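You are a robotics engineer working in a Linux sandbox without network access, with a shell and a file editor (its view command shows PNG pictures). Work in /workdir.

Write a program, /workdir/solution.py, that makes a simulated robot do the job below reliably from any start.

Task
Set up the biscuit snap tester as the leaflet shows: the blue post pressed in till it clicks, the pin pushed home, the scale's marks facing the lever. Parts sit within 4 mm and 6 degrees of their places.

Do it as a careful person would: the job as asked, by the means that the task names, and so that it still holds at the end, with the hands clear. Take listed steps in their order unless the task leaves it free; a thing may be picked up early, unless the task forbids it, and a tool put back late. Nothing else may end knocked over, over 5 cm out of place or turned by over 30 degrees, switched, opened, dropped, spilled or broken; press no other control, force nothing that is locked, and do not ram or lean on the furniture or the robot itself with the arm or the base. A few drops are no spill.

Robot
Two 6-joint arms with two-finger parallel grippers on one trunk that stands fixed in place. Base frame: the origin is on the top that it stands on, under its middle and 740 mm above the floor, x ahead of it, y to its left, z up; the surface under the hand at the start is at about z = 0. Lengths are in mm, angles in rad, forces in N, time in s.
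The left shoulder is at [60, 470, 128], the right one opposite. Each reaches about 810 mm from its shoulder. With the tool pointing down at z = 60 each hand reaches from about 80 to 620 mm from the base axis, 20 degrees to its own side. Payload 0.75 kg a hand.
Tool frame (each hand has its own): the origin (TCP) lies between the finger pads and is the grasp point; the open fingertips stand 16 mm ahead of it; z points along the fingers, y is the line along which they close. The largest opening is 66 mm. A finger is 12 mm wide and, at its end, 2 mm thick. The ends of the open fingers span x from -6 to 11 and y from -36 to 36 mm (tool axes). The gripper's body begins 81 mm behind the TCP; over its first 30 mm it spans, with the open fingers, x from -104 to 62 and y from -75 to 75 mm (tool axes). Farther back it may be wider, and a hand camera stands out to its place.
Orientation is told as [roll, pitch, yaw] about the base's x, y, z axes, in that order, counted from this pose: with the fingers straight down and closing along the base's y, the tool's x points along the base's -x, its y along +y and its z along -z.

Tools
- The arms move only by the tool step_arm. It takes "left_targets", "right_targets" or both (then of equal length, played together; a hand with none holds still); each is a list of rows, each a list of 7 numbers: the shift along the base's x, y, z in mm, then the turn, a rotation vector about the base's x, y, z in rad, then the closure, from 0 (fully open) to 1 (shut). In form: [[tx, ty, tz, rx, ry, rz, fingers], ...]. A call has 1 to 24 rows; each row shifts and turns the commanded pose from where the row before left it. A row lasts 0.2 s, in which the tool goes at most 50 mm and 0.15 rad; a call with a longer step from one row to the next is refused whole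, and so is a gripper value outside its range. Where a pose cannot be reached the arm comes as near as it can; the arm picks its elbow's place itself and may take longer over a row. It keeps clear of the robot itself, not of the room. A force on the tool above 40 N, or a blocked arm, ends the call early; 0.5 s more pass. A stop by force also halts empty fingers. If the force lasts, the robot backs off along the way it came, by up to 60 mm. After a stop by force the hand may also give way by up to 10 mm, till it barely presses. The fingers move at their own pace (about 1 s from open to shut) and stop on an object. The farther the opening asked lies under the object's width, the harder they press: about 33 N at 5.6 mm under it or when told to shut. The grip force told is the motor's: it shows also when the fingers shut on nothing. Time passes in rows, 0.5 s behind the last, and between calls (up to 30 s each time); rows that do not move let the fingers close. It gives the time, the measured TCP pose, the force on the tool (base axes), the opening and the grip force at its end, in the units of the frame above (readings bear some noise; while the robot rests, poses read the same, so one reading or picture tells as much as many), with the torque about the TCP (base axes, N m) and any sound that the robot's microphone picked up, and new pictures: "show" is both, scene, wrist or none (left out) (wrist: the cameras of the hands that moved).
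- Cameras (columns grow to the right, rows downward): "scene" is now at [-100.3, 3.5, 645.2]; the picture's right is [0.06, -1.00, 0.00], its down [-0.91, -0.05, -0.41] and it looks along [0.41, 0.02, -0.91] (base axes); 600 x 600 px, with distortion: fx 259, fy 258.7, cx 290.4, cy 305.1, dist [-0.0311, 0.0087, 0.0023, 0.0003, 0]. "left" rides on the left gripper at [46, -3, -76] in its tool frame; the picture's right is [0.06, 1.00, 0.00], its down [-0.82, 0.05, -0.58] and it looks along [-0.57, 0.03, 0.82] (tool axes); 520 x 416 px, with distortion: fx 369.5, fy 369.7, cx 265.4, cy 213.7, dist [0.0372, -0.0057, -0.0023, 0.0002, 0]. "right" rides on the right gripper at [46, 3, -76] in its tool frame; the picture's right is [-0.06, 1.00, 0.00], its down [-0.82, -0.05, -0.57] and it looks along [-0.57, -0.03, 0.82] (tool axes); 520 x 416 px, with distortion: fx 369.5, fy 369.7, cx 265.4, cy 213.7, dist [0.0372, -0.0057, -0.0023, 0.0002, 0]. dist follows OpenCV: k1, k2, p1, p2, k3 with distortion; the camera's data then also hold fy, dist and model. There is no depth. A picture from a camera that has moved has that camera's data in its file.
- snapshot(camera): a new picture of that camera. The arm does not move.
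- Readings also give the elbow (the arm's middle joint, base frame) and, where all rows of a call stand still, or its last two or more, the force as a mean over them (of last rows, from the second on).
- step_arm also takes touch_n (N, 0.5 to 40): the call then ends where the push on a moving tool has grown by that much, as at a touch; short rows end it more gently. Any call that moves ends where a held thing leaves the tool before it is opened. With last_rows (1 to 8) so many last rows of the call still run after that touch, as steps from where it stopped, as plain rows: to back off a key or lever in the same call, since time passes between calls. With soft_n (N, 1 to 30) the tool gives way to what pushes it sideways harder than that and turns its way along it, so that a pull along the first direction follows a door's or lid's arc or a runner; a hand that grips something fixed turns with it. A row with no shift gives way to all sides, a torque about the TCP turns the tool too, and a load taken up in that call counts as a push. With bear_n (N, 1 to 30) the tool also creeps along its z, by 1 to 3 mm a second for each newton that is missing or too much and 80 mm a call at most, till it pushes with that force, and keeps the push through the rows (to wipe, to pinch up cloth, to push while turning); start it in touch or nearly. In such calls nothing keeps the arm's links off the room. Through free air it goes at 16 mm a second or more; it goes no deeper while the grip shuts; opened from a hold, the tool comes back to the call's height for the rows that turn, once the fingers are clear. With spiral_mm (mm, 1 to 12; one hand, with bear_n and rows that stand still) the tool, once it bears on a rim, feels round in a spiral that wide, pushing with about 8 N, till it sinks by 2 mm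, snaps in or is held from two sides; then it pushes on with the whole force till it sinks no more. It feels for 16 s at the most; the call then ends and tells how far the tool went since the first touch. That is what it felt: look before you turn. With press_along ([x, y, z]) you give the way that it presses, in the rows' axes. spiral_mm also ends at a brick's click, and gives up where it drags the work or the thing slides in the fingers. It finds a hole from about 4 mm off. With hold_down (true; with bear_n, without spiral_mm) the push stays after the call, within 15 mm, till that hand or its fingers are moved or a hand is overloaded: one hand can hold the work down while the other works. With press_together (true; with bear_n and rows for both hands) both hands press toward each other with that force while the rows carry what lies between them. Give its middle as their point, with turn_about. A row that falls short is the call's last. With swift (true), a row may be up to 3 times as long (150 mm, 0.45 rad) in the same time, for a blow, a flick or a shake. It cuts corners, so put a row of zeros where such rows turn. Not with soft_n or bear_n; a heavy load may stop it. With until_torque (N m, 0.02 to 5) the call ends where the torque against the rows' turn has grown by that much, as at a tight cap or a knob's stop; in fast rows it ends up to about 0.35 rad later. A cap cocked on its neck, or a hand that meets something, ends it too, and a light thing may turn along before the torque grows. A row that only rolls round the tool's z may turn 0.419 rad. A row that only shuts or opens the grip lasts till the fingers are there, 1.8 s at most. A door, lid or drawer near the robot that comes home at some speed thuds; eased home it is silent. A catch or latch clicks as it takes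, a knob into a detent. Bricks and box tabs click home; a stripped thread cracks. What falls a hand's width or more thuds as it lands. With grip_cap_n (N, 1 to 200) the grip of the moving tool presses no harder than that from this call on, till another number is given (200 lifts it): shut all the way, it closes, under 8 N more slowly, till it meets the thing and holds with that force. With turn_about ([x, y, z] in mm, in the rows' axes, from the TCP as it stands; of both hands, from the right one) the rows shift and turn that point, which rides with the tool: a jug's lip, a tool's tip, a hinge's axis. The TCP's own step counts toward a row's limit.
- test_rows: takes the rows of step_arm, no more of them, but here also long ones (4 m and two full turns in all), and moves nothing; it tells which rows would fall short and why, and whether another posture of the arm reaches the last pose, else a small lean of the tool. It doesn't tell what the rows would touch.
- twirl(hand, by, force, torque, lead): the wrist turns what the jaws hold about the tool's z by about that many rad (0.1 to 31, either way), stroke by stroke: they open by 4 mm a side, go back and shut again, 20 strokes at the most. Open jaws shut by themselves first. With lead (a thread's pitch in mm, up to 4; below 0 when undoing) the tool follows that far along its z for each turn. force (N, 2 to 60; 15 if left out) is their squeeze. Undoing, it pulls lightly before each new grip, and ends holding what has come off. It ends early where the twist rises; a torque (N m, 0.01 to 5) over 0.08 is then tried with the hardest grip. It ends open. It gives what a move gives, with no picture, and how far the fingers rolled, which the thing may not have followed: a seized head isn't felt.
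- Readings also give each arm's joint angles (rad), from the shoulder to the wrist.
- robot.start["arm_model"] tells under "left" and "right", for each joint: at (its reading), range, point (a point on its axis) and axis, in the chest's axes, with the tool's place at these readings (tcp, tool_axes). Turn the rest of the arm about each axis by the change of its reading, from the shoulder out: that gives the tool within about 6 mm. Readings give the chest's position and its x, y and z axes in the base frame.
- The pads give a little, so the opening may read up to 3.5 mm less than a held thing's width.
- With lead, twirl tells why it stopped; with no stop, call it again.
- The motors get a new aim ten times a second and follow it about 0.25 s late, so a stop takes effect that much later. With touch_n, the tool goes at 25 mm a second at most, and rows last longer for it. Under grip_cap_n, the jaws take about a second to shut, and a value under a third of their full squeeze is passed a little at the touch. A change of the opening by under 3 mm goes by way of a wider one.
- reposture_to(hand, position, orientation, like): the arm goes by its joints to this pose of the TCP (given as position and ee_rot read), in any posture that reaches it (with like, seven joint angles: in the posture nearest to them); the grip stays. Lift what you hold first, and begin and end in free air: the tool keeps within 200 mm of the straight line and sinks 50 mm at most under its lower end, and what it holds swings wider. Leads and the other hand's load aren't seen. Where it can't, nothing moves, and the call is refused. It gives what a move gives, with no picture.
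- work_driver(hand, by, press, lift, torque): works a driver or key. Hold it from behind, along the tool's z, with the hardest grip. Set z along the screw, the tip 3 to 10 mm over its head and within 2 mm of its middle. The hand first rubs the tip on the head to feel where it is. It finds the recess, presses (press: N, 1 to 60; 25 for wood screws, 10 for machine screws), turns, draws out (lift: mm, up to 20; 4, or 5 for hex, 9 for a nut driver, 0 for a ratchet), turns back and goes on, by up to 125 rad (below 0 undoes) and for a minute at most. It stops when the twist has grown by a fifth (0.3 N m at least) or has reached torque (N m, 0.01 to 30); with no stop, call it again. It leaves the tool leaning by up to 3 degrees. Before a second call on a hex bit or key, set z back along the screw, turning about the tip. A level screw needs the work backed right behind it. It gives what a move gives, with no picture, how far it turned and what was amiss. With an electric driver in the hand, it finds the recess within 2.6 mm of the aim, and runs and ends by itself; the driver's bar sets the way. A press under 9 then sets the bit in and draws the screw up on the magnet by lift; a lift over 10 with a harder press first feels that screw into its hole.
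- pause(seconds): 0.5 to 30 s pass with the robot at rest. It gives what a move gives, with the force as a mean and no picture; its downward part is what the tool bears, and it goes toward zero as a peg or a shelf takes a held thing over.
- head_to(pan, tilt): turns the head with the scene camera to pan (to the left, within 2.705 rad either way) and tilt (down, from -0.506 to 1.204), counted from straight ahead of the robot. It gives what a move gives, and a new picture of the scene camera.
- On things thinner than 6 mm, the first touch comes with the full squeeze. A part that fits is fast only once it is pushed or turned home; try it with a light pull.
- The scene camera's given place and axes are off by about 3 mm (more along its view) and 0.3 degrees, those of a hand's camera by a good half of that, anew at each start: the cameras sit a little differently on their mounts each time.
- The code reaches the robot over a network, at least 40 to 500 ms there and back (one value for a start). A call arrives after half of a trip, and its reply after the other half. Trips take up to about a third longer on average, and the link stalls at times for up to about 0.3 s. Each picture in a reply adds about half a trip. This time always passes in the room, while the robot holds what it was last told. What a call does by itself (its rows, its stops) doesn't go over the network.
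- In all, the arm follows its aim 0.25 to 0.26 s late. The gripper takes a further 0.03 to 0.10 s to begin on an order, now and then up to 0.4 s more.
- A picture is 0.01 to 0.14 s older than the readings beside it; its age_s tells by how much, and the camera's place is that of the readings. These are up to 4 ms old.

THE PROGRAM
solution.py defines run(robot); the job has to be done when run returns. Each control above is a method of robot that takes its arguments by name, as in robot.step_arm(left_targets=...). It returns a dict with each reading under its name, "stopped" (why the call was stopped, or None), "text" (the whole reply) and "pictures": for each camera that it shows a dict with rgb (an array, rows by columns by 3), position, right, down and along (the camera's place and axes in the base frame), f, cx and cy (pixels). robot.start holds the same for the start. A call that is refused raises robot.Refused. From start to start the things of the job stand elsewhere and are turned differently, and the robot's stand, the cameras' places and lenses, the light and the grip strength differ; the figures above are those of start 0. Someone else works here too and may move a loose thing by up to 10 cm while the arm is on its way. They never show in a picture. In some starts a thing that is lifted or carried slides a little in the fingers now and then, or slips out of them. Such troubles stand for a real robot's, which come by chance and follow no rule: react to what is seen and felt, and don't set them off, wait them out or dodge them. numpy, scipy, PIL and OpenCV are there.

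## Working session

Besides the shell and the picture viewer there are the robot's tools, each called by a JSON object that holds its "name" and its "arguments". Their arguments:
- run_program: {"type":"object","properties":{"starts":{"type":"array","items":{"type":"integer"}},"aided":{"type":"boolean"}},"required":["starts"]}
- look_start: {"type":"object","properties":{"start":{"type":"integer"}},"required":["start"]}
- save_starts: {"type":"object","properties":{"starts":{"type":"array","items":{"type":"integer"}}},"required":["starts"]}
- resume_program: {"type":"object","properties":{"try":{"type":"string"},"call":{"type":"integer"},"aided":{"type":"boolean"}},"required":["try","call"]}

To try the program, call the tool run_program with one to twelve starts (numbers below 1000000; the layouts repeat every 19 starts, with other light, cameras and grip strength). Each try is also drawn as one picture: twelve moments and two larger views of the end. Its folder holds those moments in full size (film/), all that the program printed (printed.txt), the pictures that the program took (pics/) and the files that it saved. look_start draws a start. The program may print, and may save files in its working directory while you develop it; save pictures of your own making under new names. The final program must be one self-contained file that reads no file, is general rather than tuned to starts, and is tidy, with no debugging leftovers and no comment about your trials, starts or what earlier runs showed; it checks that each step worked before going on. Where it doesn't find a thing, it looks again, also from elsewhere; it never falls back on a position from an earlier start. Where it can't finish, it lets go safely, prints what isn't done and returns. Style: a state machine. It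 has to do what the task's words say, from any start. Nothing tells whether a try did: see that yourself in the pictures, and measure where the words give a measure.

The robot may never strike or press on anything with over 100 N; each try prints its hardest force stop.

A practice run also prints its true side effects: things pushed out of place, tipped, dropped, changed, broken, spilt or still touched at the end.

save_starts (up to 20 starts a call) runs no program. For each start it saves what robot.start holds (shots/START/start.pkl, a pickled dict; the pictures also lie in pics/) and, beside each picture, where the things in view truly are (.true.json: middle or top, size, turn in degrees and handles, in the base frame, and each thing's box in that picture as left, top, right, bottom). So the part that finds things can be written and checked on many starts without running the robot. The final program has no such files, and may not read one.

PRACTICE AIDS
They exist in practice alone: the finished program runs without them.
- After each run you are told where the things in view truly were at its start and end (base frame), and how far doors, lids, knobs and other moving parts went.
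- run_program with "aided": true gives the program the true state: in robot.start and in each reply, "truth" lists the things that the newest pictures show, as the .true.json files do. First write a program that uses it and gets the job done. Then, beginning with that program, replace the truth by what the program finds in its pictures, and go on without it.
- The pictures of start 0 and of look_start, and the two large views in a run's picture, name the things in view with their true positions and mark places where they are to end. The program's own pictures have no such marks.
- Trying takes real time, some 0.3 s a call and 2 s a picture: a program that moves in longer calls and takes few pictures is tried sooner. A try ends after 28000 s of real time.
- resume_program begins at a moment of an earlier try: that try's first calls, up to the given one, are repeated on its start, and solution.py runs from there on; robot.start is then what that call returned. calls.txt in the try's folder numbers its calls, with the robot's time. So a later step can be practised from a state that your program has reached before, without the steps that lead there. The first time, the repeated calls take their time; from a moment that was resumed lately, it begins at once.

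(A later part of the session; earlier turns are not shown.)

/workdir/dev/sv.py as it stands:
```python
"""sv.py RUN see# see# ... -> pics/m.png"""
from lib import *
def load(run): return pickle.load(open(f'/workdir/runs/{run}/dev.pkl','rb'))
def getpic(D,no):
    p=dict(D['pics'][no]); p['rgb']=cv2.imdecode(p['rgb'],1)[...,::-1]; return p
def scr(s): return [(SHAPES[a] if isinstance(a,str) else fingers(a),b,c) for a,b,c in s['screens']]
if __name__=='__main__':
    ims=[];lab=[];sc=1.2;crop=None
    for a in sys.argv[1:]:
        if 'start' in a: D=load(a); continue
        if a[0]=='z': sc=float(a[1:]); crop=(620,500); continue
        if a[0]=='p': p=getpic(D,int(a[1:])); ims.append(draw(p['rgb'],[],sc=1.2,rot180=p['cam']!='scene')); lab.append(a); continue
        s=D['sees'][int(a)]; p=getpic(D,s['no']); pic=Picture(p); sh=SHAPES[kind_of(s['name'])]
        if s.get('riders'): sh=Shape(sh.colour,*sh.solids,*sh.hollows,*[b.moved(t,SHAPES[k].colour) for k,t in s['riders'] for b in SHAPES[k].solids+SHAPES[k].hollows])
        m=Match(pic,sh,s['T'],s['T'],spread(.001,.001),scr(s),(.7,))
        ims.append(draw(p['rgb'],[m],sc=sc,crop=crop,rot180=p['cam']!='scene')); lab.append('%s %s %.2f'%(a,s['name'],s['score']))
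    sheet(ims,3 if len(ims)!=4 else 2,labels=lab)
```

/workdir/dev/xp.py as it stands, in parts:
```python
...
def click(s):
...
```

```bash
cd /workdir; rm -rf runs/02[234]*/pics
for r in 78 80 84 90; do echo == $r; n=$(grep "DROP guide" runs/024_start$r/log.txt | awk '{print $1}'); dev/lp 024_start$r $n $((n+45)) | grep -v "CHOOSE\|trim\|push\| open\|RECOVER\|test_rows" | grep "guide\|!!\|shut" | cut -c1-110 | head -22; done
```

```text
== 78
246 DROP guide row 5 of 19 at [318.2 176.6 126.1] low 126
251 SEEK guide left
253 search p52 guide True .91 [235.7 218.3 7] up -.01
253 SEEK guide left
255 search p53 guide True .90 [235.8 218.4 8] up -.00
255 SEEK guide left
257 search p54 guide True .90 [236.1 218.1 8] up -.00
257 SEEK guide left
259 search p55 guide True .91 [236 218.2 8] up -.00
259 FINISH guide left
== 80
160 !! step_arm None {'heard': 'thud'} []
160 DROP guide row 5 of 27 at [345.3 203.8 90.6] low 90
165 SEEK guide left
167 search p36 guide True .76 [309.6 245.1 8] up -.00
167 SEEK guide left
169 search p37 guide True .87 [310.3 244.8 8] up -.00
169 SEEK guide left
171 search p38 guide True .87 [310 244.9 8] up -.00
171 SEEK guide left
173 search p39 guide True .87 [310 244.7 8] up -.00
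173 FINISH guide left
== 84
256 DROP guide row 5 of 15 at [345.7 171.5 78.3] low 78
261 SEEK guide left
263 search p54 guide True .78 [386.7 246.9 8] up .00
263 SEEK guide left
265 search p55 guide True .77 [386.5 247.5 8] up -.00
265 SEEK guide left
267 search p56 guide True .75 [386.7 247.2 8] up -.00
267 SEEK guide left
269 search p57 guide True .76 [386 247.2 8] up -.00
269 FINISH guide left
== 90
167 DROP guide row 4 of 9 at [305 117.7 60.1] low 60
172 SEEK guide left
174 search p38 guide True .91 [235.4 169.3 12.6] up .01
174 SEEK guide left
176 search p39 guide True .84 [235.8 168.5 12] up .01
176 SEEK guide left
178 search p40 guide True .82 [236 168.3 12] up .01
178 SEEK guide left
180 search p41 guide True .83 [236.1 168.5 12.7] up -.00
180 FINISH guide left
```

```bash
cd /workdir/dev && for x in 76:pin 77:lever 79:scale 82:biscuit 86:biscuit 89:biscuit; do r=${x%:*}; p=${x#*:}; echo == $r; n=$(grep "DROP $p" ../runs/024_start$r/log.txt | awk '{print $1}'); ./lp 024_start$r $n $((n+70)) | grep -v "CHOOSE\|trim\|push\| open\|RECOVER\|test_rows\|SEEK" | grep "$p\|!!\|shut" | cut -c1-110 | head -14; done; sed -i 's/draw(p\[.rgb.\],\[\],sc=1.2,/draw(p["rgb"],[],sc=sc if sc<1.2 else 1.2,/' sv.py;  python3 sv.py z0.8 024_start78 p53 024_start80 p37 024_start84 p55 024_start90 p39
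```

```text
== 76
553 DROP pin row 6 of 31 at [264.6 -227.6 51.2] low 42
560 search p110 pin False .55 up 1.00
560 SURVEY pin right
563 search p111 pin True .70 [286.2 -280.7 32.1] up 1.00
563 plan pin right w 18 lean 5 cost 4.4 [278.6 -280.6 43.7] spot [105 -105 8.9]
563 APPROACH pin right
565 #323 p112 pin .41 s4 l312 [-2 .4 -1.1 -4.7 .3 -6.7]
565 #324 p112 pin .41 s4 l312 [-2 .4 -1.1 -4.7 .3 -6.7]
565 #327 p112 pin .45 s1 l435 [-2.2 -.7 .1 3.2 0 .5]
567 search p113 pin False .14 up 1.00
567 SURVEY pin right
570 search p114 pin True .73 [286.4 -280 32.1] up 1.00
570 plan pin right w 18 lean 5 cost 4.4 [278.8 -279.7 43.6] spot [105 -105 8.9]
570 APPROACH pin right
== 77
375 DROP lever row 8 of 19 at [436.8 -88.2 145.6] low 102
382 search p75 lever True .73 [439.9 -174.1 26.5] up -.42
384 search p76 lever False .34 up 1.00
384 SURVEY lever right
387 search p77 lever True .87 [449.1 -164.8 23.8] up .78
389 search p78 lever True .71 [432.9 -190.3 36.9] up .95
389 plan lever right w 12 lean 27 cost 5.7 [433.9 -204.9 41.5] spot None
389 APPROACH lever right
391 #237 p79 lever .59 s16 l658 [-6.8 .9 13.3 -8 -1.2 .3]
391 plan lever right w 12 lean 26 cost 3.6 [435.1 -208.8 52.2] spot None
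391 GRASP lever right
395 #241 p80 lever .51 s4 l667 [-5.4 -.4 .6 0 1 -.3]
399 shut 20.7 33.0
401 FINISH lever right
== 79
457 DROP scale row 10 of 18 at [214 276.2 54.8] low 54
464 search p95 scale True .60 [163.2 430.1 13] up -.00
464 READ_SCALE scale left
467 #337 p96 scale .72 s3 l619 [1.1 -12.5 4 -10 -.4 8.7]
469 search p97 scale True .72 [235.2 361.6 13.1] up -.12
469 READ_SCALE scale left
472 #339 p98 scale .63 s2 l631 [1.2 11.4 -2.2 8.6 -.8 -.5]
474 search p99 scale True .66 [235.6 361.3 7.9] up -.08
474 GIVEUP scale
486 shut 6.6 33.2
505 shut 6.5 33.1
== 82
317 DROP biscuit row 6 of 13 at [461.6 233.9 75.3] low 75
324 search p64 biscuit True .97 [479.2 315.7 -.8] up 1.00
326 search p65 biscuit True .96 [480 315.3 -.2] up 1.00
328 search p66 biscuit True .96 [479.9 315.1 -.3] up 1.00
330 search p67 biscuit True .95 [479.7 314.7 -1.7] up 1.00
330 FINISH biscuit left
== 86
443 !! step_arm None {'heard': 'thud'} []
443 DROP biscuit row 5 of 19 at [299.8 417.2 126.6] low 126
450 search p84 biscuit False .00 up 1.00
450 SURVEY biscuit left
453 search p85 biscuit False .00 up 1.00
454 search p86 biscuit False .00 up 1.00
455 search p87 biscuit False .00 up 1.00
457 search p88 biscuit False .00 up 1.00
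459 search p89 biscuit False .00 up 1.00
461 search p90 biscuit False .00 up 1.00
463 search p91 biscuit False .00 up 1.00
465 search p92 biscuit False .00 up 1.00
467 search p93 biscuit False .00 up 1.00
469 search p94 biscuit False .00 up 1.00
== 89
289 !! step_arm None {'heard': 'thud'} []
289 DROP biscuit row 6 of 17 at [426.1 210.6 126.2] low 126
296 search p61 biscuit True .98 [419.6 290.5 1] up 1.00
296 plan biscuit left w 29 lean 5 cost 1.8 [417.2 289.5 20] spot None
296 APPROACH biscuit left
299 #223 p62 biscuit .93 s0 l613 [.2 -.8 -.2 -.1 3.4 .2]
302 #226 p63 biscuit .96 s1 l584 [-.5 .2 -.6 -.2 .5 -.1]
304 search p64 biscuit True .94 [420.2 290.4 -3.4] up 1.00
306 search p65 biscuit True .94 [420.3 290.2 -3] up 1.00
306 FINISH biscuit left
```

View /workdir/pics/m.png

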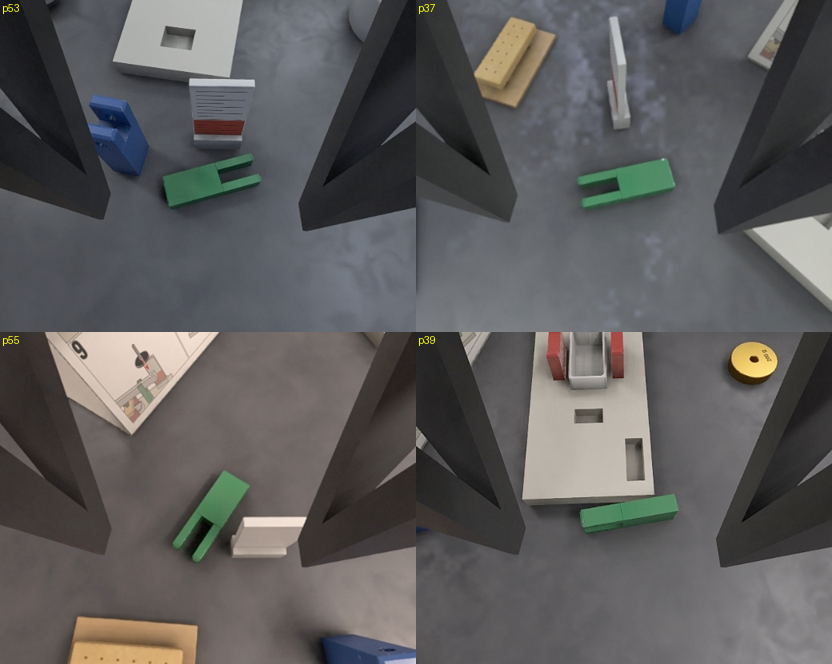

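```bash
cd /workdir/dev && python3 sv.py z0.9 024_start76 p110 024_start77 p75 p79 024_start79 p95 p96 p97 024_start86 p84 024_start82 p65; n=$(grep "DROP pivot" ../runs/024_start81/log.txt | awk '{print $1}'); ./lp 024_start81 $n 374 | grep -v "CHOOSE\|trim\| open\|RECOVER\|test_rows\|#" | cut -c1-130 | tail -62; grep "force" ../runs/024_start86/log.txt | cut -c1-250;  grep -B3 "force" ../runs/024_start86/log.txt | cut -c1-100
```

```text
280 DROP pivot row 4 of 11 at [204.6 101.3 53.8] low 53
285 SEEK pivot left
287 search p60 pivot True .78 [237.1 114.1 16] up -.00
287 plan pivot left w 26 lean 45 cost 5.8 [229.7 162.8 20] spot [70 -175 0]
287 APPROACH pivot left
289 plan pivot left w 26 lean 45 cost 5.8 [229.9 161.8 20.1] spot [70 -175 0]
289 GRASP pivot left
296 shut 25.7 32.7
297 CARRY pivot left
300 SET_DOWN pivot left
303 push [72.7 -172.9 51.1]
304 push [72.3 -174.5 50.9]
304 RELEASE pivot left
308 CHECK pivot left
309 SEEK pivot left
314 search p65 pivot True .56 [70.1 -176.6 0] up 1.00
314 plan pivot right w 32 lean 5 cost .0 [73 -178.2 52.6] spot None
314 APPROACH pivot right
316 plan pivot right w 32 lean 5 cost .0 [73.5 -178.6 52.6] spot None
316 GRASP pivot right
322 shut 31.4 32.4
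323 CARRY pivot right
325 FIT pivot right
330 push [-2.6 2.2 13.2 4.6 7.9 .3]
331 push [.3 -.7 10.1 4.5 7.7 -.1]
332 push [.2 -.4 2.1 1.1 1.7 .1]
333 push [.1 -.5 1.1 0 .1 0]
334 push [.2 -.4 1 -.1 -.1 -.1]
335 push [.1 -.4 1 -.1 -.1 .1]
336 push [-.1 -.3 .9 -.1 0 -.2]
337 push [-.1 -.1 .9 0 -.1 -.1]
339 push [-.1 0 .9 -.1 0 -.1]
340 push [-.1 .1 .7 0 0 -.3]
341 push [-.3 .1 .3 -.1 -.1 0]
342 push [-3 .2 -4.5 0 .7 -.3]
342 RELEASE pivot right
346 CHECK pivot right
347 seat [.1 .2 0 0 .1 0]
347 PRESS_POST pivot right
351 push [234.8 -190.2 111.8]
352 push [235.1 -189.1 111.7]
353 push [235.1 -189.2 111.6]
354 push [235.1 -189.3 111.7]
355 push [235.2 -189.9 111.7]
356 push [235.1 -190.2 111.6]
357 !! step_arm stopped in row 11 (right hand): the force on the tool passed its limit at 42 N (the readings are from after the st
360 PRESS_POST pivot right
363 SEEK pivot right
365 search p74 base True .81 [255.9 -75.3 0] up 1.00
365 PRESS_POST pivot right
367 SEEK pivot right
369 search p76 base True .80 [255.9 -75.5 0] up 1.00
369 FINISH pivot right
 380   907   !! step_arm stopped in row 9 (left hand): the force on the tool passed its limit at 40 N (the readings are from after the stop); the commanded pose is now the measured one {'stopped in row 9 (left hand)': 'the force on the tool passed it
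 378   896    see#207 p73 pivot wide sc 0.31 sur 6 len 1308 [ -3.8   4.2 -14.6   3.7   9.    0.9] 2.
 378   896    see#208 p73 base  sc 0.93 sur 1 len 754 [-1.1  0.3 -0.2  0.2  0.1 -0.1] 0.2s
 378   896 FIT pivot left
 380   907   !! step_arm stopped in row 9 (left hand): the force on the tool passed its limit at 40 
```

View /workdir/pics/m.png

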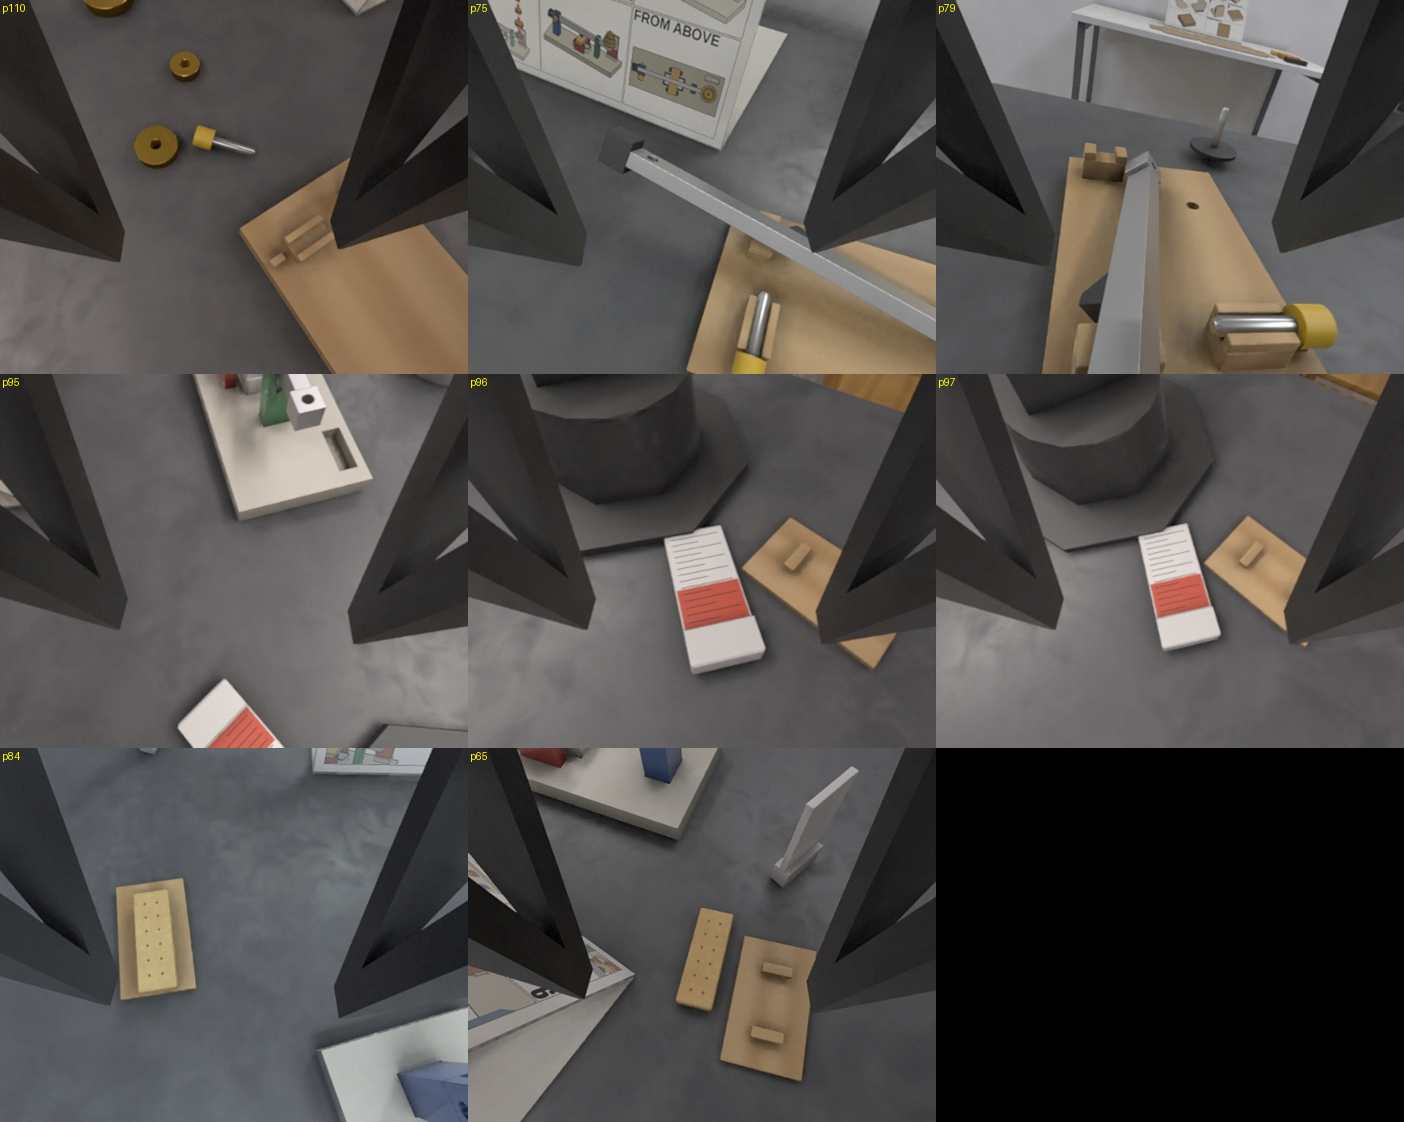

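```bash
cd /workdir && wc -l src/* && cat src/10_math* src/20_shapes* src/22_parts*
```

```text
    98 src/10_math.py
    65 src/15_kinematics.py
   157 src/20_shapes.py
    59 src/21_models.py
   149 src/22_parts.py
   231 src/30_vision.py
    70 src/40_belief.py
    92 src/45_world.py
   263 src/50_arm.py
   128 src/60_plan.py
   111 src/70_eyes.py
   138 src/75_search.py
   216 src/78_fit.py
   382 src/80_job.py
  2159 total
"""Sets up the biscuit snap tester, part by part, in the leaflet's order.

Edge models of the parts are laid onto the camera pictures. One Kalman filter holds where the things are and how far
the arms' readings are off. The state machine at the end (Job) fetches, seats and checks each part.
"""
import re
from contextlib import suppress
from copy import copy
from dataclasses import dataclass
from enum import Enum, auto
from functools import cache
from itertools import product

import cv2
import numpy as np
from scipy.spatial.transform import Rotation

X, Y, Z = np.eye(3)
DEG = np.pi / 180
DOWN = np.diag([-1.0, 1.0, -1.0])


# ---------------------------------------------------------------- poses (4 x 4, mm and rad)

def rot(vector):
    return cv2.Rodrigues(np.array(vector, float))[0]


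def rotvec(matrix):
    return Rotation.from_matrix(matrix).as_rotvec()


def pose(position=(0, 0, 0), axes=np.eye(3)):
    T = np.eye(4)
    T[:3, :3], T[:3, 3] = axes, position
    return T


def turn(vector):
    return pose(axes=rot(vector))


def skew(vector):
    return np.cross(np.eye(3), vector)


def inv(T):
    return np.linalg.inv(T)


def carry(T, points):
    """Points taken from the frame T into its parent frame."""
    return np.asarray(points) @ T[:3, :3].T + T[:3, 3]


def nudge(T, step):
    """T shifted by step[:3] and turned about its own origin by step[3:], in the parent's axes."""
    return pose(T[:3, 3] + step[:3], rot(step[3:]) @ T[:3, :3])


def raised(T, height):
    return pose(height * Z) @ T


def withdrawn(tool, length):
    """A tool pose moved up in the plane of its pads, so that the fingers slide off what lies between them."""
    return pose(length * unit(Z - tool[2, 1] * tool[:3, 1])) @ tool


def offset(T, origin):
    """The step that nudges origin to T."""
    return np.r_[T[:3, 3] - origin[:3, 3], rotvec(T[:3, :3] @ origin[:3, :3].T)]


def norm(vectors):
    return np.linalg.norm(vectors, axis=-1)


def unit(vectors):
    return vectors / np.maximum(norm(vectors), 1e-9)[..., None]


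def ramp(value, low, high):
    return np.clip((value - low) / (high - low), 0, 1)


def spread(shift, angle):
    """Covariance of a pose from its deviations in mm and degrees."""
    return np.diag(np.r_[np.ones(3) * shift, np.ones(3) * angle * DEG] ** 2)


def about(point, cov):
    """Covariance of a pose whose turns go about a point away from its origin."""
    lever = np.eye(6)
    lever[:3, 3:] = skew(point)
    return lever @ cov @ lever.T


# ---------------------------------------------------------------- shapes

class Block:
    """A box; with an axis, the cylinder that fills it. A hollow one is cut out of the others."""

    def __init__(self, xs, ys, zs, axis=None, fillet=0.0, hollow=False, colour=None, corner=None):
        self.low, self.high = np.array([s if np.ndim(s) else (-s / 2, s / 2) for s in (xs, ys, zs)], float).T
        self.middle, self.half = (self.low + self.high) / 2, (self.high - self.low) / 2
        self.axis, self.fillet, self.hollow, self.colour = axis, fillet, hollow, colour
        self.corner = fillet if corner is None else corner

    def moved(self, shift, colour):
        return Block(*zip(self.low + shift, self.high + shift), self.axis, self.fillet, self.hollow,
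                     self.colour or colour, self.corner)

    def distance(self, points):
        d = np.abs(points - self.middle)
        if self.axis is None:
            d = d - self.half
        else:
            a, b, c = np.roll([0, 1, 2], -self.axis)
            d = np.stack([d[..., a] - self.half[a], np.hypot(d[..., b], d[..., c]) - self.half[b]], -1)
        return norm(np.maximum(d, 0)) + np.minimum(d.max(-1), 0)

    def span(self, eye, rays, grow):
        """Where the rays eye + t * ray, t from 0 to 1, enter and leave the block."""
        half, eye = np.maximum(self.half + grow, 0.01), eye - self.middle
        rays = np.where(np.abs(rays) < 1e-9, 1e-9, rays)
        t0, t1 = (-half - eye) / rays, (half - eye) / rays
        enter, leave = np.minimum(t0, t1).max(1), np.maximum(t0, t1).min(1)
        if self.axis is not None:
            flat = np.arange(3) != self.axis
            a, b = (rays[:, flat] ** 2).sum(1), rays[:, flat] @ eye[flat]
            root = np.sqrt(np.maximum(b * b - a * (eye[flat] @ eye[flat] - half[flat][0] ** 2), 0))
            enter, leave = np.maximum(enter, (-b - root) / a), np.minimum(leave, (root - b) / a)
        return np.maximum(enter, 0), np.minimum(leave, 1)

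    def rims(self, pitch):
        """Points on the edges, each with the normals of its two faces and its fillet."""
        axes = np.eye(3)
        if self.axis is not None:
            a, b, c = np.roll([0, 1, 2], -self.axis)
            for end in (axes[a], -axes[a]):
                for angle in np.linspace(0, 2 * np.pi, max(24, int(6.3 * self.half[b] / pitch)), endpoint=False):
                    out = np.cos(angle) * axes[b] + np.sin(angle) * axes[c]
                    yield self.middle + (out + end) * self.half, out, end, self.fillet
            return
        for a, b, c in ((0, 1, 2), (1, 2, 0), (2, 0, 1)):
            length = max(self.half[a] - max(0.8, self.fillet if a == 2 else self.corner), 0)
            for u in (axes[b], -axes[b]):
                for w in (axes[c], -axes[c]):
                    for along in np.linspace(-length, length, max(2, int(2 * self.half[a] / pitch + 0.4))):
                        yield (self.middle + along * axes[a] + (u + w) * self.half, u, w,
                               self.corner if a == 2 else self.fillet)


class Wedge:
    """A box that tapers along z: two sections, each given as (z, xs, ys)."""

    axis, hollow = None, False

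    def __init__(self, first, second, colour=None):
        self.colour = colour
        self.corners = np.array([[(xs[i], ys[j], z) for i, j in ((0, 0), (1, 0), (1, 1), (0, 1))]
                                 for z, xs, ys in (first, second)], float)
        a, b = self.corners
        self.low, self.high = self.corners.min((0, 1)), self.corners.max((0, 1))
        self.normals = np.r_[unit(np.cross(np.roll(a, -1, 0) - a, b - a)), [-Z, Z]]
        self.levels = (self.normals * np.r_[a, a[:1], b[:1]]).sum(1)

    def moved(self, shift, colour):
        return Wedge(*((c[0, 2], c[:2, 0], c[1:3, 1]) for c in self.corners + shift), self.colour or colour)

    def distance(self, points):
        beyond = norm(np.maximum(np.maximum(self.low - points, points - self.high), 0))
        faces = (points @ self.normals.T - self.levels).max(-1)
        return np.where(beyond > 0, np.maximum(faces, beyond), faces)

    def span(self, eye, rays, grow):
        rate = rays @ self.normals.T
        t = (self.levels + grow - self.normals @ eye) / np.where(np.abs(rate) < 1e-9, 1e-9, rate)
        return np.where(rate <= -1e-9, t, 0).max(1).clip(0), np.where(rate > -1e-9, t, 1).min(1).clip(None, 1)

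    def rims(self, pitch):
        (a, b), n = self.corners, self.normals
        for i in range(4):
            for start, end, u, w in ((a[i], b[i], n[(i - 1) % 4], n[i]), (a[i], a[(i + 1) % 4], n[i], n[4]),
                                     (b[i], b[(i + 1) % 4], n[i], n[5])):
                for point in np.linspace(start, end, int(norm(end - start) / pitch) + 2)[1:-1]:
                    yield point, u, w, 0.0


class Shape:
    """A thing made of blocks, with the edges that a camera can see of it."""

    PITCH = 1.5

    def __init__(self, colour, *blocks):
        self.colour = colour
        self.solids = [b for b in blocks if not b.hollow]
        self.hollows = [b for b in blocks if b.hollow]
        self.low = np.min([b.low for b in self.solids], 0)
        self.high = np.max([b.high for b in self.solids], 0)
        self.middle, self.radius = (self.low + self.high) / 2, norm(self.high - self.low) / 2
        rims = [rim + (b.colour or colour,) for b in blocks for rim in b.rims(self.PITCH)]
        point, u, w, fillet, colours = (np.array(column) for column in zip(*rims))
        signs = np.array([(1, 1), (1, -1), (-1, 1), (-1, -1)])
        filled = np.stack([self.holds(point + 0.2 * (a * u + b * w)) for a, b in signs], 1)
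        keep = filled.sum(1) == 1
        sign = -signs[filled.argmax(1)]
        self.point, self.fillet, self.colours = point[keep], fillet[keep], colours[keep]
        self.u, self.w = (u * sign[:, :1])[keep], (w * sign[:, 1:])[keep]
        self.flanks = [b for b in self.solids if b.axis is not None]

    def distance(self, points):
        return np.min([b.distance(points) for b in self.solids], 0)

    def holds(self, points):
        inside = self.distance(points) < 0
        for block in self.hollows:
            inside &= block.distance(points) > 0
        return inside

    def hides(self, eye, points, grow):
        rays, hidden = points - eye, np.zeros(len(points), bool)
        gaps = [b.span(eye, rays, 0.3 - min(grow, 0)) for b in self.hollows]
        for block in self.solids:
            enter, leave = block.span(eye, rays, min(grow, 0) if gaps else grow)
            depth = leave - enter
            for a, b in gaps:
                depth = depth - np.maximum(np.minimum(b, leave) - np.maximum(a, enter), 0)
            hidden |= depth > 1e-4
        return hidden

    def outline(self, eye):
        """Visible edge points with their tangents, outward normals, colours and whether they are contours."""
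        sight = unit(eye - self.point)
        a, b = (self.u * sight).sum(1), (self.w * sight).sum(1)
        seen, contour = np.maximum(a, b) > 0.05, np.minimum(a, b) < 0.05
        out = unit(np.where(contour[:, None], np.abs(b)[:, None] * self.u + np.abs(a)[:, None] * self.w,
                            self.u + self.w))
        point = self.point + self.fillet[:, None] * (out - self.u - self.w)
        rows = [[v[seen] for v in (point, np.cross(self.u, self.w), out, self.colours, contour)]]
        for block in self.flanks:
            axis, radius = np.eye(3)[block.axis], block.half[block.axis - 1]
            toward = (eye - block.middle) * (1 - axis)
            lean = min(radius / max(norm(toward), 1e-6), 1)
            along = np.arange(1 - block.half[block.axis], block.half[block.axis] - 0.9, self.PITCH)
            for side in (1, -1) if lean < 1 else ():
                out = lean * unit(toward) + side * np.sqrt(1 - lean ** 2) * np.cross(axis, unit(toward))
                rows.append([block.middle + radius * out + along[:, None] * axis]
                            + [np.repeat([v], len(along), 0) for v in (axis, out, block.colour or self.colour, True)])
        rows = [np.concatenate(column) for column in zip(*rows)]
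        free = ~self.hides(eye, rows[0] + 0.9 * rows[2], -0.3)
        return [column[free] for column in rows]


# ---------------------------------------------------------------- how the parts are held and where they go

PAD_X, TIP_Z = 3.4, 16.3  # the fingers' middle line and their ends in the tool frame
PADS, TIPS = pose((PAD_X, 0, 8)), pose((PAD_X, 0, TIP_Z))
LEANS = (-45, -35, -25, -15, -5, 5, 12, 19, 26, 33, 39, 45)


@dataclass
class Hold:
    """A way to hold a part: the tool's pose in the part's frame, the width gripped, and how poor a hold it is."""

    T: np.ndarray
    width: float
    cost: float


def holds(width, point, depths, yaws=(0,), back=0.0, cost=0.0, leans=LEANS, rolls=(0,)):
    """Holds whose fingers pass through a point, at every lean; a lean above zero lowers the camera."""
    return [Hold(pose(point, rot(X * roll * DEG) @ rot(Z * yaw * DEG) @ DOWN) @ pose(back * X, rot(-Y * lean * DEG))
                 @ pose((-PAD_X, 0, depth - TIP_Z)), width, cost + 0.08 * (max(depths) - depth))
            for roll, yaw, lean, depth in product(rolls, yaws, leans, depths)]


def rightings(width, heights, depth, yaw=0):
    """Holds for a part that has fallen over."""
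    return [hold for z in heights for hold in holds(width, (0, 0, z), (depth,), (yaw,), 0, 1.5, (-90, -45, 45, 90))]


def rollings(width, point, depth, roll):
    """Holds for a long part that has rolled onto its side."""
    return holds(width, point, (depth,), (0, 180), 0, 1.5, (-15, 0, 15), (-roll, roll))


def spins(axis, count):
    return np.array([turn(axis * 2 * np.pi * k / count) for k in range(count)])


@dataclass
class Kind:
    """A kind of part: the turns that leave it the same, and its holds."""

    twins: np.ndarray
    holds: list


KINDS = {
    "cup": Kind(spins(Z, 2), holds(38, (0, 0, 23), (6, 4), back=14) + rightings(38, (14,), 0)),
    "support": Kind(spins(Z, 2), holds(12, (0, 0, 35), (5,), back=6) + holds(44, (0, 0, 32), (10,), (90,), cost=0.4)
                    + rightings(44, (10, 25), 0.5, 90) + rightings(12, (22,), 6)),
    "guide": Kind(spins(Z, 2), holds(28, (0, 0, 52), (16,)) + holds(16, (0, 0, 40), (12,), (90,), cost=0.2)
                  + rightings(28, (10, 25, 42), 2.5) + rightings(16, (10, 36), 7, 90)),
    "pivot": Kind(spins(Z, 2), holds(32, (0, 0, 52), (16,)) + holds(26, (0, 0, 50), (14,), (90,), cost=0.2)
                  + rightings(32, (10, 25, 45), 7) + rightings(26, (10, 45), 10, 90)),
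    "biscuit": Kind(spins(Z, 2), holds(29, (0, 0, 5.5), (9, 3), (90,))),
    "lever": Kind(spins(Z, 1), holds(12, (-14, 0, 0), (11,), (0, 180))
                  + rollings(18, (-14, 0, 0), 3.5, 90) + rollings(21.6, (-14, 0, 0), 2.1, 57)),
    "pin": Kind(spins(Y, 36), holds(18, (0, -10, 0), (5,), (90,))),
    "scale": Kind(spins(Z, 1), holds(6, (0, 0, 68), (16,), (0, 180), back=8)
                  + holds(44, (0, 0, 65), (16,), (90, 270), cost=0.4)
                  + rightings(44, (14,), 2, 90) + rightings(44, (14,), 2, 270)),
    "carrier": Kind(spins(Z, 24), holds(8, (0, 0, 38), (14,))),
    "large": Kind(spins(Z, 24), holds(50, (0, 0, 6), (4.5, 3, 1.5))),
    "medium": Kind(spins(Z, 24), holds(37, (0, 0, 6), (4.5, 3, 1.5))),
    "small": Kind(spins(Z, 24), holds(28, (0, 0, 6), (4.5, 3, 1.5))),
}
WEIGHTS = {"lever": 0.9, "large": 1.0, "medium": 0.5, "small": 0.25}  # N, of the parts that bend an arm
PRESSES = holds(2, (0, 11.4, 87), (0,), (90, 270))  # the shut fingers on a prong of the blue post


@dataclass
class Step:
    """A step of the leaflet: a part, the thing that takes it, its seat there, and its way in from the first touch."""

    part: str
    host: str
    seat: tuple
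    depth: float
    marks: tuple = ()  # seated parts to steer by, besides the base
    way: tuple = (0, 0, -1)


STEPS = (
    Step("cup", "base", (0, 0, 8), 12),
    Step("support 1", "base", (0, 31, 8), 12, ("cup",)),
    Step("support 2", "base", (0, -31, 8), 12, ("cup", "support 1")),
    Step("guide", "base", (68, 0, 8), 12, ("support 1", "support 2")),
    Step("pivot", "base", (-115, 0, 8), 12),
    Step("biscuit", "base", (0, 0, 48), 5, ("support 1", "support 2", "guide")),
    Step("lever", "base", (-11.5, 0, 80), 24, ("pivot", "guide", "support 1", "support 2")),
    Step("pin", "pivot", (0, -16, 72), 38, ("pivot", "lever"), (0, 1, 0)),
    Step("scale", "base", (118, 44, 8), 12, ("guide",)),
    Step("carrier", "lever", (129.5, 0, -3), 12, ("guide", "scale", "lever")),
    Step("large", "carrier", (0, 0, 16), 44, ("guide", "scale", "carrier")),
    Step("medium", "carrier", (0, 0, 28), 32, ("guide", "scale", "large")),
    Step("small", "carrier", (0, 0, 39.8), 20.2, ("guide", "scale", "large", "medium")),
)
SEATS = {step.part: step.seat for step in STEPS}
THINGS = ("base", "leaflet", "holder", "rest", "cup", "scale", "pivot", "guide", "support 1", "support 2",
          "large", "medium", "small", "carrier", "lever", "pin", "biscuit")  # the easiest to find come first


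def kind_of(name):
    return name.split()[0]


@cache
def hand_balls(opening):
    """Balls (x, y, z, radius) in the tool frame that cover the fingers, the gripper, its camera and the wrist."""
    balls = [(*(a + (b - a) * share), 0.7 + 5 * share) for finger in fingers(opening).solids
             for b, a in zip(*finger.corners) for share in (0, 0.1, 0.2, 0.35, 0.5, 0.65, 0.8, 1)]
    balls += [(x, y, -88, 17) for x in (-12, 22) for y in range(-60, 61, 20)]
    balls += [(x, y, z, 17) for x in (-89, -68, -45) for y in (-12, 12) for z in (-98, -125)]
    balls += [(50, y, z, 17) for y in (-10, 10) for z in (-86, -105)]
    return np.array(balls + [(0, 0, z, 38) for z in (-130, -165, -200)])


@cache
def part_balls(kind):
    points = SHAPES[kind].point
    _, first = np.unique(np.round(points / 7), axis=0, return_index=True)
    return np.c_[points[first], np.zeros(len(first))]


def resting(kind, *tilts):
    """The poses in which a part lies on the table when tilted by these rotation vectors (degrees)."""
    poses = [turn(np.array(tilt) * DEG) for tilt in tilts]
    return [pose(-Z * carry(T, SHAPES[kind].point)[:, 2].min()) @ T for T in poses]


RESTS = {
    "cup": resting("cup", 0 * X, 90 * X, 90 * Y),
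    "support": resting("support", 0 * X, 90 * X, 90 * Y),
    "guide": resting("guide", 0 * X, 90 * Y, 90 * X),
    "pivot": resting("pivot", 0 * X, 90 * Y, 90 * X),
    "lever": resting("lever", -4.6 * Y, Y + 90 * X, Y - 90 * X),
    "pin": resting("pin", -7.5 * X, 90 * X),
    "scale": resting("scale", 0 * X, 93.6 * X, -93.6 * X),
    "carrier": resting("carrier", 0 * X, 28.6 * X, 116.6 * X),
}
RESTS.update({kind: [np.eye(4)] for kind in SHAPES if kind not in RESTS})


def headings(kind, rest, pitch):
    """A resting pose turned about the vertical in steps of pitch degrees, without repeats."""
    twins = KINDS[kind].twins if kind in KINDS else spins(Z, 1)
    repeats = ((rest @ twins)[:, 2, :3] @ rest[2, :3] > 0.9999).sum()
    return [turn(Z * angle * DEG) @ rest for angle in np.arange(0, 359 / repeats if repeats < 5 else 1, pitch)]
```

```bash
cd /workdir && cat src/21_models* src/45_world* src/40_belief*
```

```text
def pocket(x, y, length, width):
    return Block((x - length / 2, x + length / 2), (y - width / 2, y + width / 2), (8, 20), hollow=True)


def prong(xs, ys, foot, top, chamfer):
    inset = [(a + chamfer + 0.05, b - chamfer - 0.05) for a, b in (xs, ys)]
    return Block(xs, ys, (foot, top - chamfer)), Wedge((top - chamfer, xs, ys), (top, *inset))


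def fork(length, width, floor, top):
    xs = (-length / 2, length / 2)
    return (Block(length, width, (0, floor)), *prong(xs, (-width / 2, -6.8), floor, top, 1.9),
            *prong(xs, (6.8, width / 2), floor, top, 1.9))


def disc(width, height):
    return Shape("brass", Block(width, width, (0, height), axis=2), Block(9.7, 9.7, (0, height), axis=2, hollow=True))


@cache
def fingers(width):
    near, splay = width / 2, 5 * (1 - width / 66)
    return Shape("dark", *(Wedge((-60, (-14.5, 26.8), sorted((s * (near + splay), s * (near + 22.2)))),
                                 (16.3, (-1.6, 8.4), sorted((s * near, s * (near + 2))))) for s in (1, -1)))


SHAPES = {
    "base": Shape("white", Block(310, 120, (0, 20)), pocket(-115, 0, 27, 33), pocket(0, 0, 71, 39),
                  pocket(0, 31, 45, 13), pocket(0, -31, 45, 13), pocket(68, 0, 17, 29), pocket(118, 44, 45, 17)),
    "cup": Shape("white", Block(70, 38, (0, 28), fillet=1.2, corner=4),
                 Block(64, 32, (3, 28), hollow=True, fillet=1.2, corner=1.5)),
    "support": Shape("red", Block(44, 12, (0, 40)), *prong((-22, -15.7), (-6, 6), 40, 45, 1.4),
                     *prong((15.7, 22), (-6, 6), 40, 45, 1.4)),
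    "guide": Shape("green", *fork(16, 28, 48.7, 85)),
    "pivot": Shape("blue", *fork(26, 32, 62.5, 87), Block(8.9, 32, (67.55, 76.45), axis=1, hollow=True)),
    "scale": Shape("white", Block(44, 16, (0, 21), fillet=0.3), Block(44, 6, (21, 100), fillet=0.8)),
    "biscuit": Shape("wood", Block(29, 82, (0, 11), fillet=1.8, corner=2)),
    "rest": Shape("wood", Block(60, 100, (0, 3)), Block(16, 56, (3, 13))),
    "lever": Shape("metal", Block((-117.7, 119.5), 12, 18), Block((-139.5, -117.7), 26, 18, colour="dark"),
                   Block((119.5, 139.5), 20, 18), Wedge((-21, (8.5, 14.5), (-6, 6)), (-9, (3, 20), (-6, 6)), "dark"),
                   Block((125, 134), 9, 18, axis=2, hollow=True), Block((-108, -99), 12, 9, axis=1, hollow=True)),
    "pin": Shape("brass", Block(18, (-16, 0), 18, axis=1, fillet=1.2),
                 Block(7.8, (0, 38), 7.8, axis=1, fillet=2.7, colour="metal")),
    "holder": Shape("wood", Block(200, 120, (0, 18)), Block((41.5, 50.5), (-34.5, -25.5), (3, 18), axis=2, hollow=True),
                    Block((-81, -67), (21, 49), (18, 34)), Block((67, 81), (21, 49), (18, 34)),
                    Block((-75, -55), (-38, -8), (18, 30))),
    "carrier": Shape("dark", Block(52, 52, (12, 16), axis=2), Block(8, 8, (16, 60), axis=2, fillet=2.7, colour="metal"),
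                     Block(8, 8, (0, 12), axis=2, colour="metal")),
    "large": disc(50, 12), "medium": disc(37, 11.8), "small": disc(28, 10.6),
    "leaflet": Shape("white", Wedge((0, (-210, 210), (-100, 97)), (265, (-210, 210), (34, 39)))),
    "mast": Shape("metal", Block(112, 112, (0, 60), axis=2), Block(80, 80, (60, 115), axis=2),
                  Wedge((115, (-30, 22), (-22, 22)), (560, (-150, -100), (-18, 18)))),
    "stand": Shape("dark", Block((-200, 40), 204, (0, 20)), Block(210, 210, (0, 20), axis=2),
                   Block(150, 150, (20, 80), axis=2), Block(110, 110, (80, 160), axis=2)),
}
CRADLES = {"holder": {"lever": (3.5, 35, 43), "pin": (-65, -42, 34)}, "rest": {"biscuit": (0, 0, 13.3)}}
RED_BAND = np.array(list(product(range(-15, 16, 6), [-3], (30, 35, 40))))  # on the scale's marked side


class World(Belief):
    """The belief, with the shapes of the things in it."""

    FLOORS = ("base", "holder", "rest")  # flat things that a part may come to lie on

    def __init__(self):
        super().__init__()
        self.missing, self.strayed, self.clicked = set(THINGS), set(), False
        for name in ("mast", "head") + THINGS:
            self.put(name, None, pose((300 * X - 1000 * Z) * (name in THINGS)), spread(0, 0))
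        self.put("scene", "head", np.eye(4), spread((3, 3, 5), 0.35))
        for cradle, riders in CRADLES.items():
            for name, place in riders.items():
                self.put(name, cradle, pose(place), spread((0.8, 1, 0.5), (0.7, 0.7, 1 if name == "lever" else 6)))
                self.missing.discard(name)

    def hear(self, sounds):
        """The blue post's catch snaps as it takes, and pops as it lets go."""
        for sound in re.findall("snap|click|pop", str(sounds)):
            self.clicked = sound != "pop"

    def known(self, name):
        return name is None or (name not in self.missing and self.known(self.parent[name]))

    def things(self, skip=(), lost=False):
        """The things whose places are known; with lost, also those that may still be where they were last."""
        return [name for name in self.rows if kind_of(name) in SHAPES and name not in skip and (lost or self.known(name))]

    def riders(self, name):
        """The parts that lie on a thing, or on one of those."""
        first = [other for other in THINGS if self.parent[other] == name and other not in self.missing]
        return first + [rider for other in first for rider in self.riders(other)]

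    def laden(self, name, riders):
        """The shape of a thing together with some parts that lie on it."""
        shape = SHAPES[kind_of(name)]
        parts = [(SHAPES[kind_of(other)], self.pose(other, name)[:3, 3]) for other in riders]
        blocks = [block.moved(place, part.colour) for part, place in parts for block in part.solids + part.hollows]
        return Shape(shape.colour, *shape.solids, *shape.hollows, *blocks) if blocks else shape

    def seat(self, step):
        return self.pose(step.host) @ pose(step.seat)

    def middle(self, name):
        return carry(self.pose(name), SHAPES[kind_of(name)].middle)

    def leeway(self, name, T):
        """How far a strayed part at this pose may be tilted and raised by the things that it touches."""
        shape, axes = SHAPES[kind_of(name)], np.kron(np.eye(2), T[:3, :3])
        if name not in self.strayed or self.room(T, part_balls(kind_of(name)), [name]) > 10:
            return spread(0, 0)
        tilts = np.minimum(9 / norm(skew(shape.high - shape.middle)) / DEG, 12)
        return axes @ about(shape.middle, spread(4, tilts)) @ axes.T

    def stand(self, name, T, shift, angle):
        """Puts a thing on the table, known to within a shift (mm) and a turn (degrees)."""
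        self.put(name, None, T, spread((shift, shift, 0.15), (0.1, 0.1, angle)) + self.leeway(name, T))
        self.missing.discard(name)

    def lose(self, name):
        """Marks a thing as missing. Lost near its cradle or its seat, it may well lie in there."""
        self.missing.add(name)
        self.strayed |= {name} & set(SEATS)
        haunts = [(cradle, riders[name]) for cradle, riders in CRADLES.items() if name in riders]
        for host, place in haunts + [(step.host, step.seat) for step in STEPS if step.part == name]:
            if norm((self.pose(name, host)[:3, 3] - place)[:2]) < 60:
                self.put(name, host, pose(place), spread(1, 1.5))

    def floor(self, point):
        """The height of what a part would lie on at this place."""
        boards = [(SHAPES[name].solids[0], self.pose(name)) for name in self.things() if name in self.FLOORS]
        return max([0] + [board.high[2] for board, T in boards if board.distance(carry(inv(T), (*point[:2], 1))) < 0])

    def room(self, poses, balls, skip=(), enough=40.0):
        """For each pose, the least gap between the balls that ride on it and the things, up to enough."""
        poses = np.asarray(poses)
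        points = balls[:, :3] @ np.swapaxes(poses[..., :3, :3], -1, -2) + poses[..., None, :3, 3]
        radii = np.broadcast_to(balls[:, 3], points.shape[:-1])
        gaps = np.full(radii.shape, enough)
        for name in self.things(skip, lost=True):
            shape, local = SHAPES[kind_of(name)], carry(inv(self.pose(name)), points)
            near = np.maximum(shape.low - local, local - shape.high).max(-1) < gaps + radii
            if near.any():
                gaps[near] = np.minimum(gaps[near], shape.distance(local[near]) - radii[near])
        return gaps.min(-1)


def lowest(poses, balls):
    """For each pose, the height over the table of the balls that ride on it."""
    return (poses[..., 2, :3] @ balls[:, :3].T - balls[:, 3]).min(-1) + poses[..., 2, 3]


# ---------------------------------------------------------------- what is known

class Belief:
    """The poses of a tree of named frames, with one joint covariance. The frame None is the robot's base frame."""

    def __init__(self):
        self.parent, self.local, self.drive, self.rows = {}, {}, {}, {}
        self.cov = np.zeros((0, 0))

    def put(self, name, parent, T, cov):
        """Sets a frame anew, forgetting what was known of it."""
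        if name not in self.rows:
            self.rows[name] = slice(len(self.cov), len(self.cov) + 6)
            self.cov = np.pad(self.cov, (0, 6))
        rows = self.rows[name]
        self.cov[rows], self.cov[:, rows] = 0, 0
        self.cov[rows, rows] = cov
        self.parent[name], self.local[name], self.drive[name] = parent, T, np.eye(4)

    def pose(self, name, frame=None):
        if frame is not None:
            return inv(self.pose(frame)) @ self.pose(name)
        return np.eye(4) if name is None else self.pose(self.parent[name]) @ self.local[name] @ self.drive[name]

    def slopes(self, name, frame):
        """How the pose of one frame in another changes with the errors of all frames."""
        H = np.zeros((6, len(self.cov)))
        point, back = self.pose(name)[:3, 3], self.pose(frame)[:3, :3].T
        for node, sign in ((name, 1), (frame, -1)):
            while node is not None:
                above = self.pose(self.parent[node])
                R, arm = back @ above[:3, :3], back @ ((above @ self.local[node])[:3, 3] - point)
                H[:, self.rows[node]] += sign * np.block([[R, skew(arm) @ R], [0 * R, R]])
                node = self.parent[node]
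        return H

    def doubt(self, name, frame):
        H = self.slopes(name, frame)
        return H @ self.cov @ H.T

    def loosen(self, name, cov):
        self.cov[self.rows[name], self.rows[name]] += cov

    def fade(self, name, keep, cov):
        """Lets a passing error die away toward zero, with cov as its usual size."""
        rows = self.rows[name]
        self.local[name] = nudge(np.eye(4), keep * offset(self.local[name], np.eye(4)))
        self.cov[rows] *= keep
        self.cov[:, rows] *= keep
        self.loosen(name, (1 - keep ** 2) * cov)

    def attach(self, name, parent):
        """Lets a frame ride on another from now on."""
        change = np.eye(len(self.cov))
        change[self.rows[name]] = self.slopes(name, parent)
        self.cov = change @ self.cov @ change.T
        self.local[name], self.parent[name] = self.pose(name, parent), parent

    def fuse(self, name, frame, seen, information, pull=0):
        """Takes in a measurement of one frame's pose in another."""
        start, step = dict(self.local), np.zeros(len(self.cov))
        for _ in range(3):
            H = self.slopes(name, frame)
            gain = self.cov @ H.T @ np.linalg.inv(np.eye(6) + information @ H @ self.cov @ H.T)
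            step = gain @ (pull + information @ (offset(seen, self.pose(name, frame)) + H @ step))
            self.local = {node: nudge(start[node], step[rows]) for node, rows in self.rows.items()}
        self.cov = self.cov - gain @ information @ H @ self.cov
        self.cov = (self.cov + self.cov.T) / 2
```

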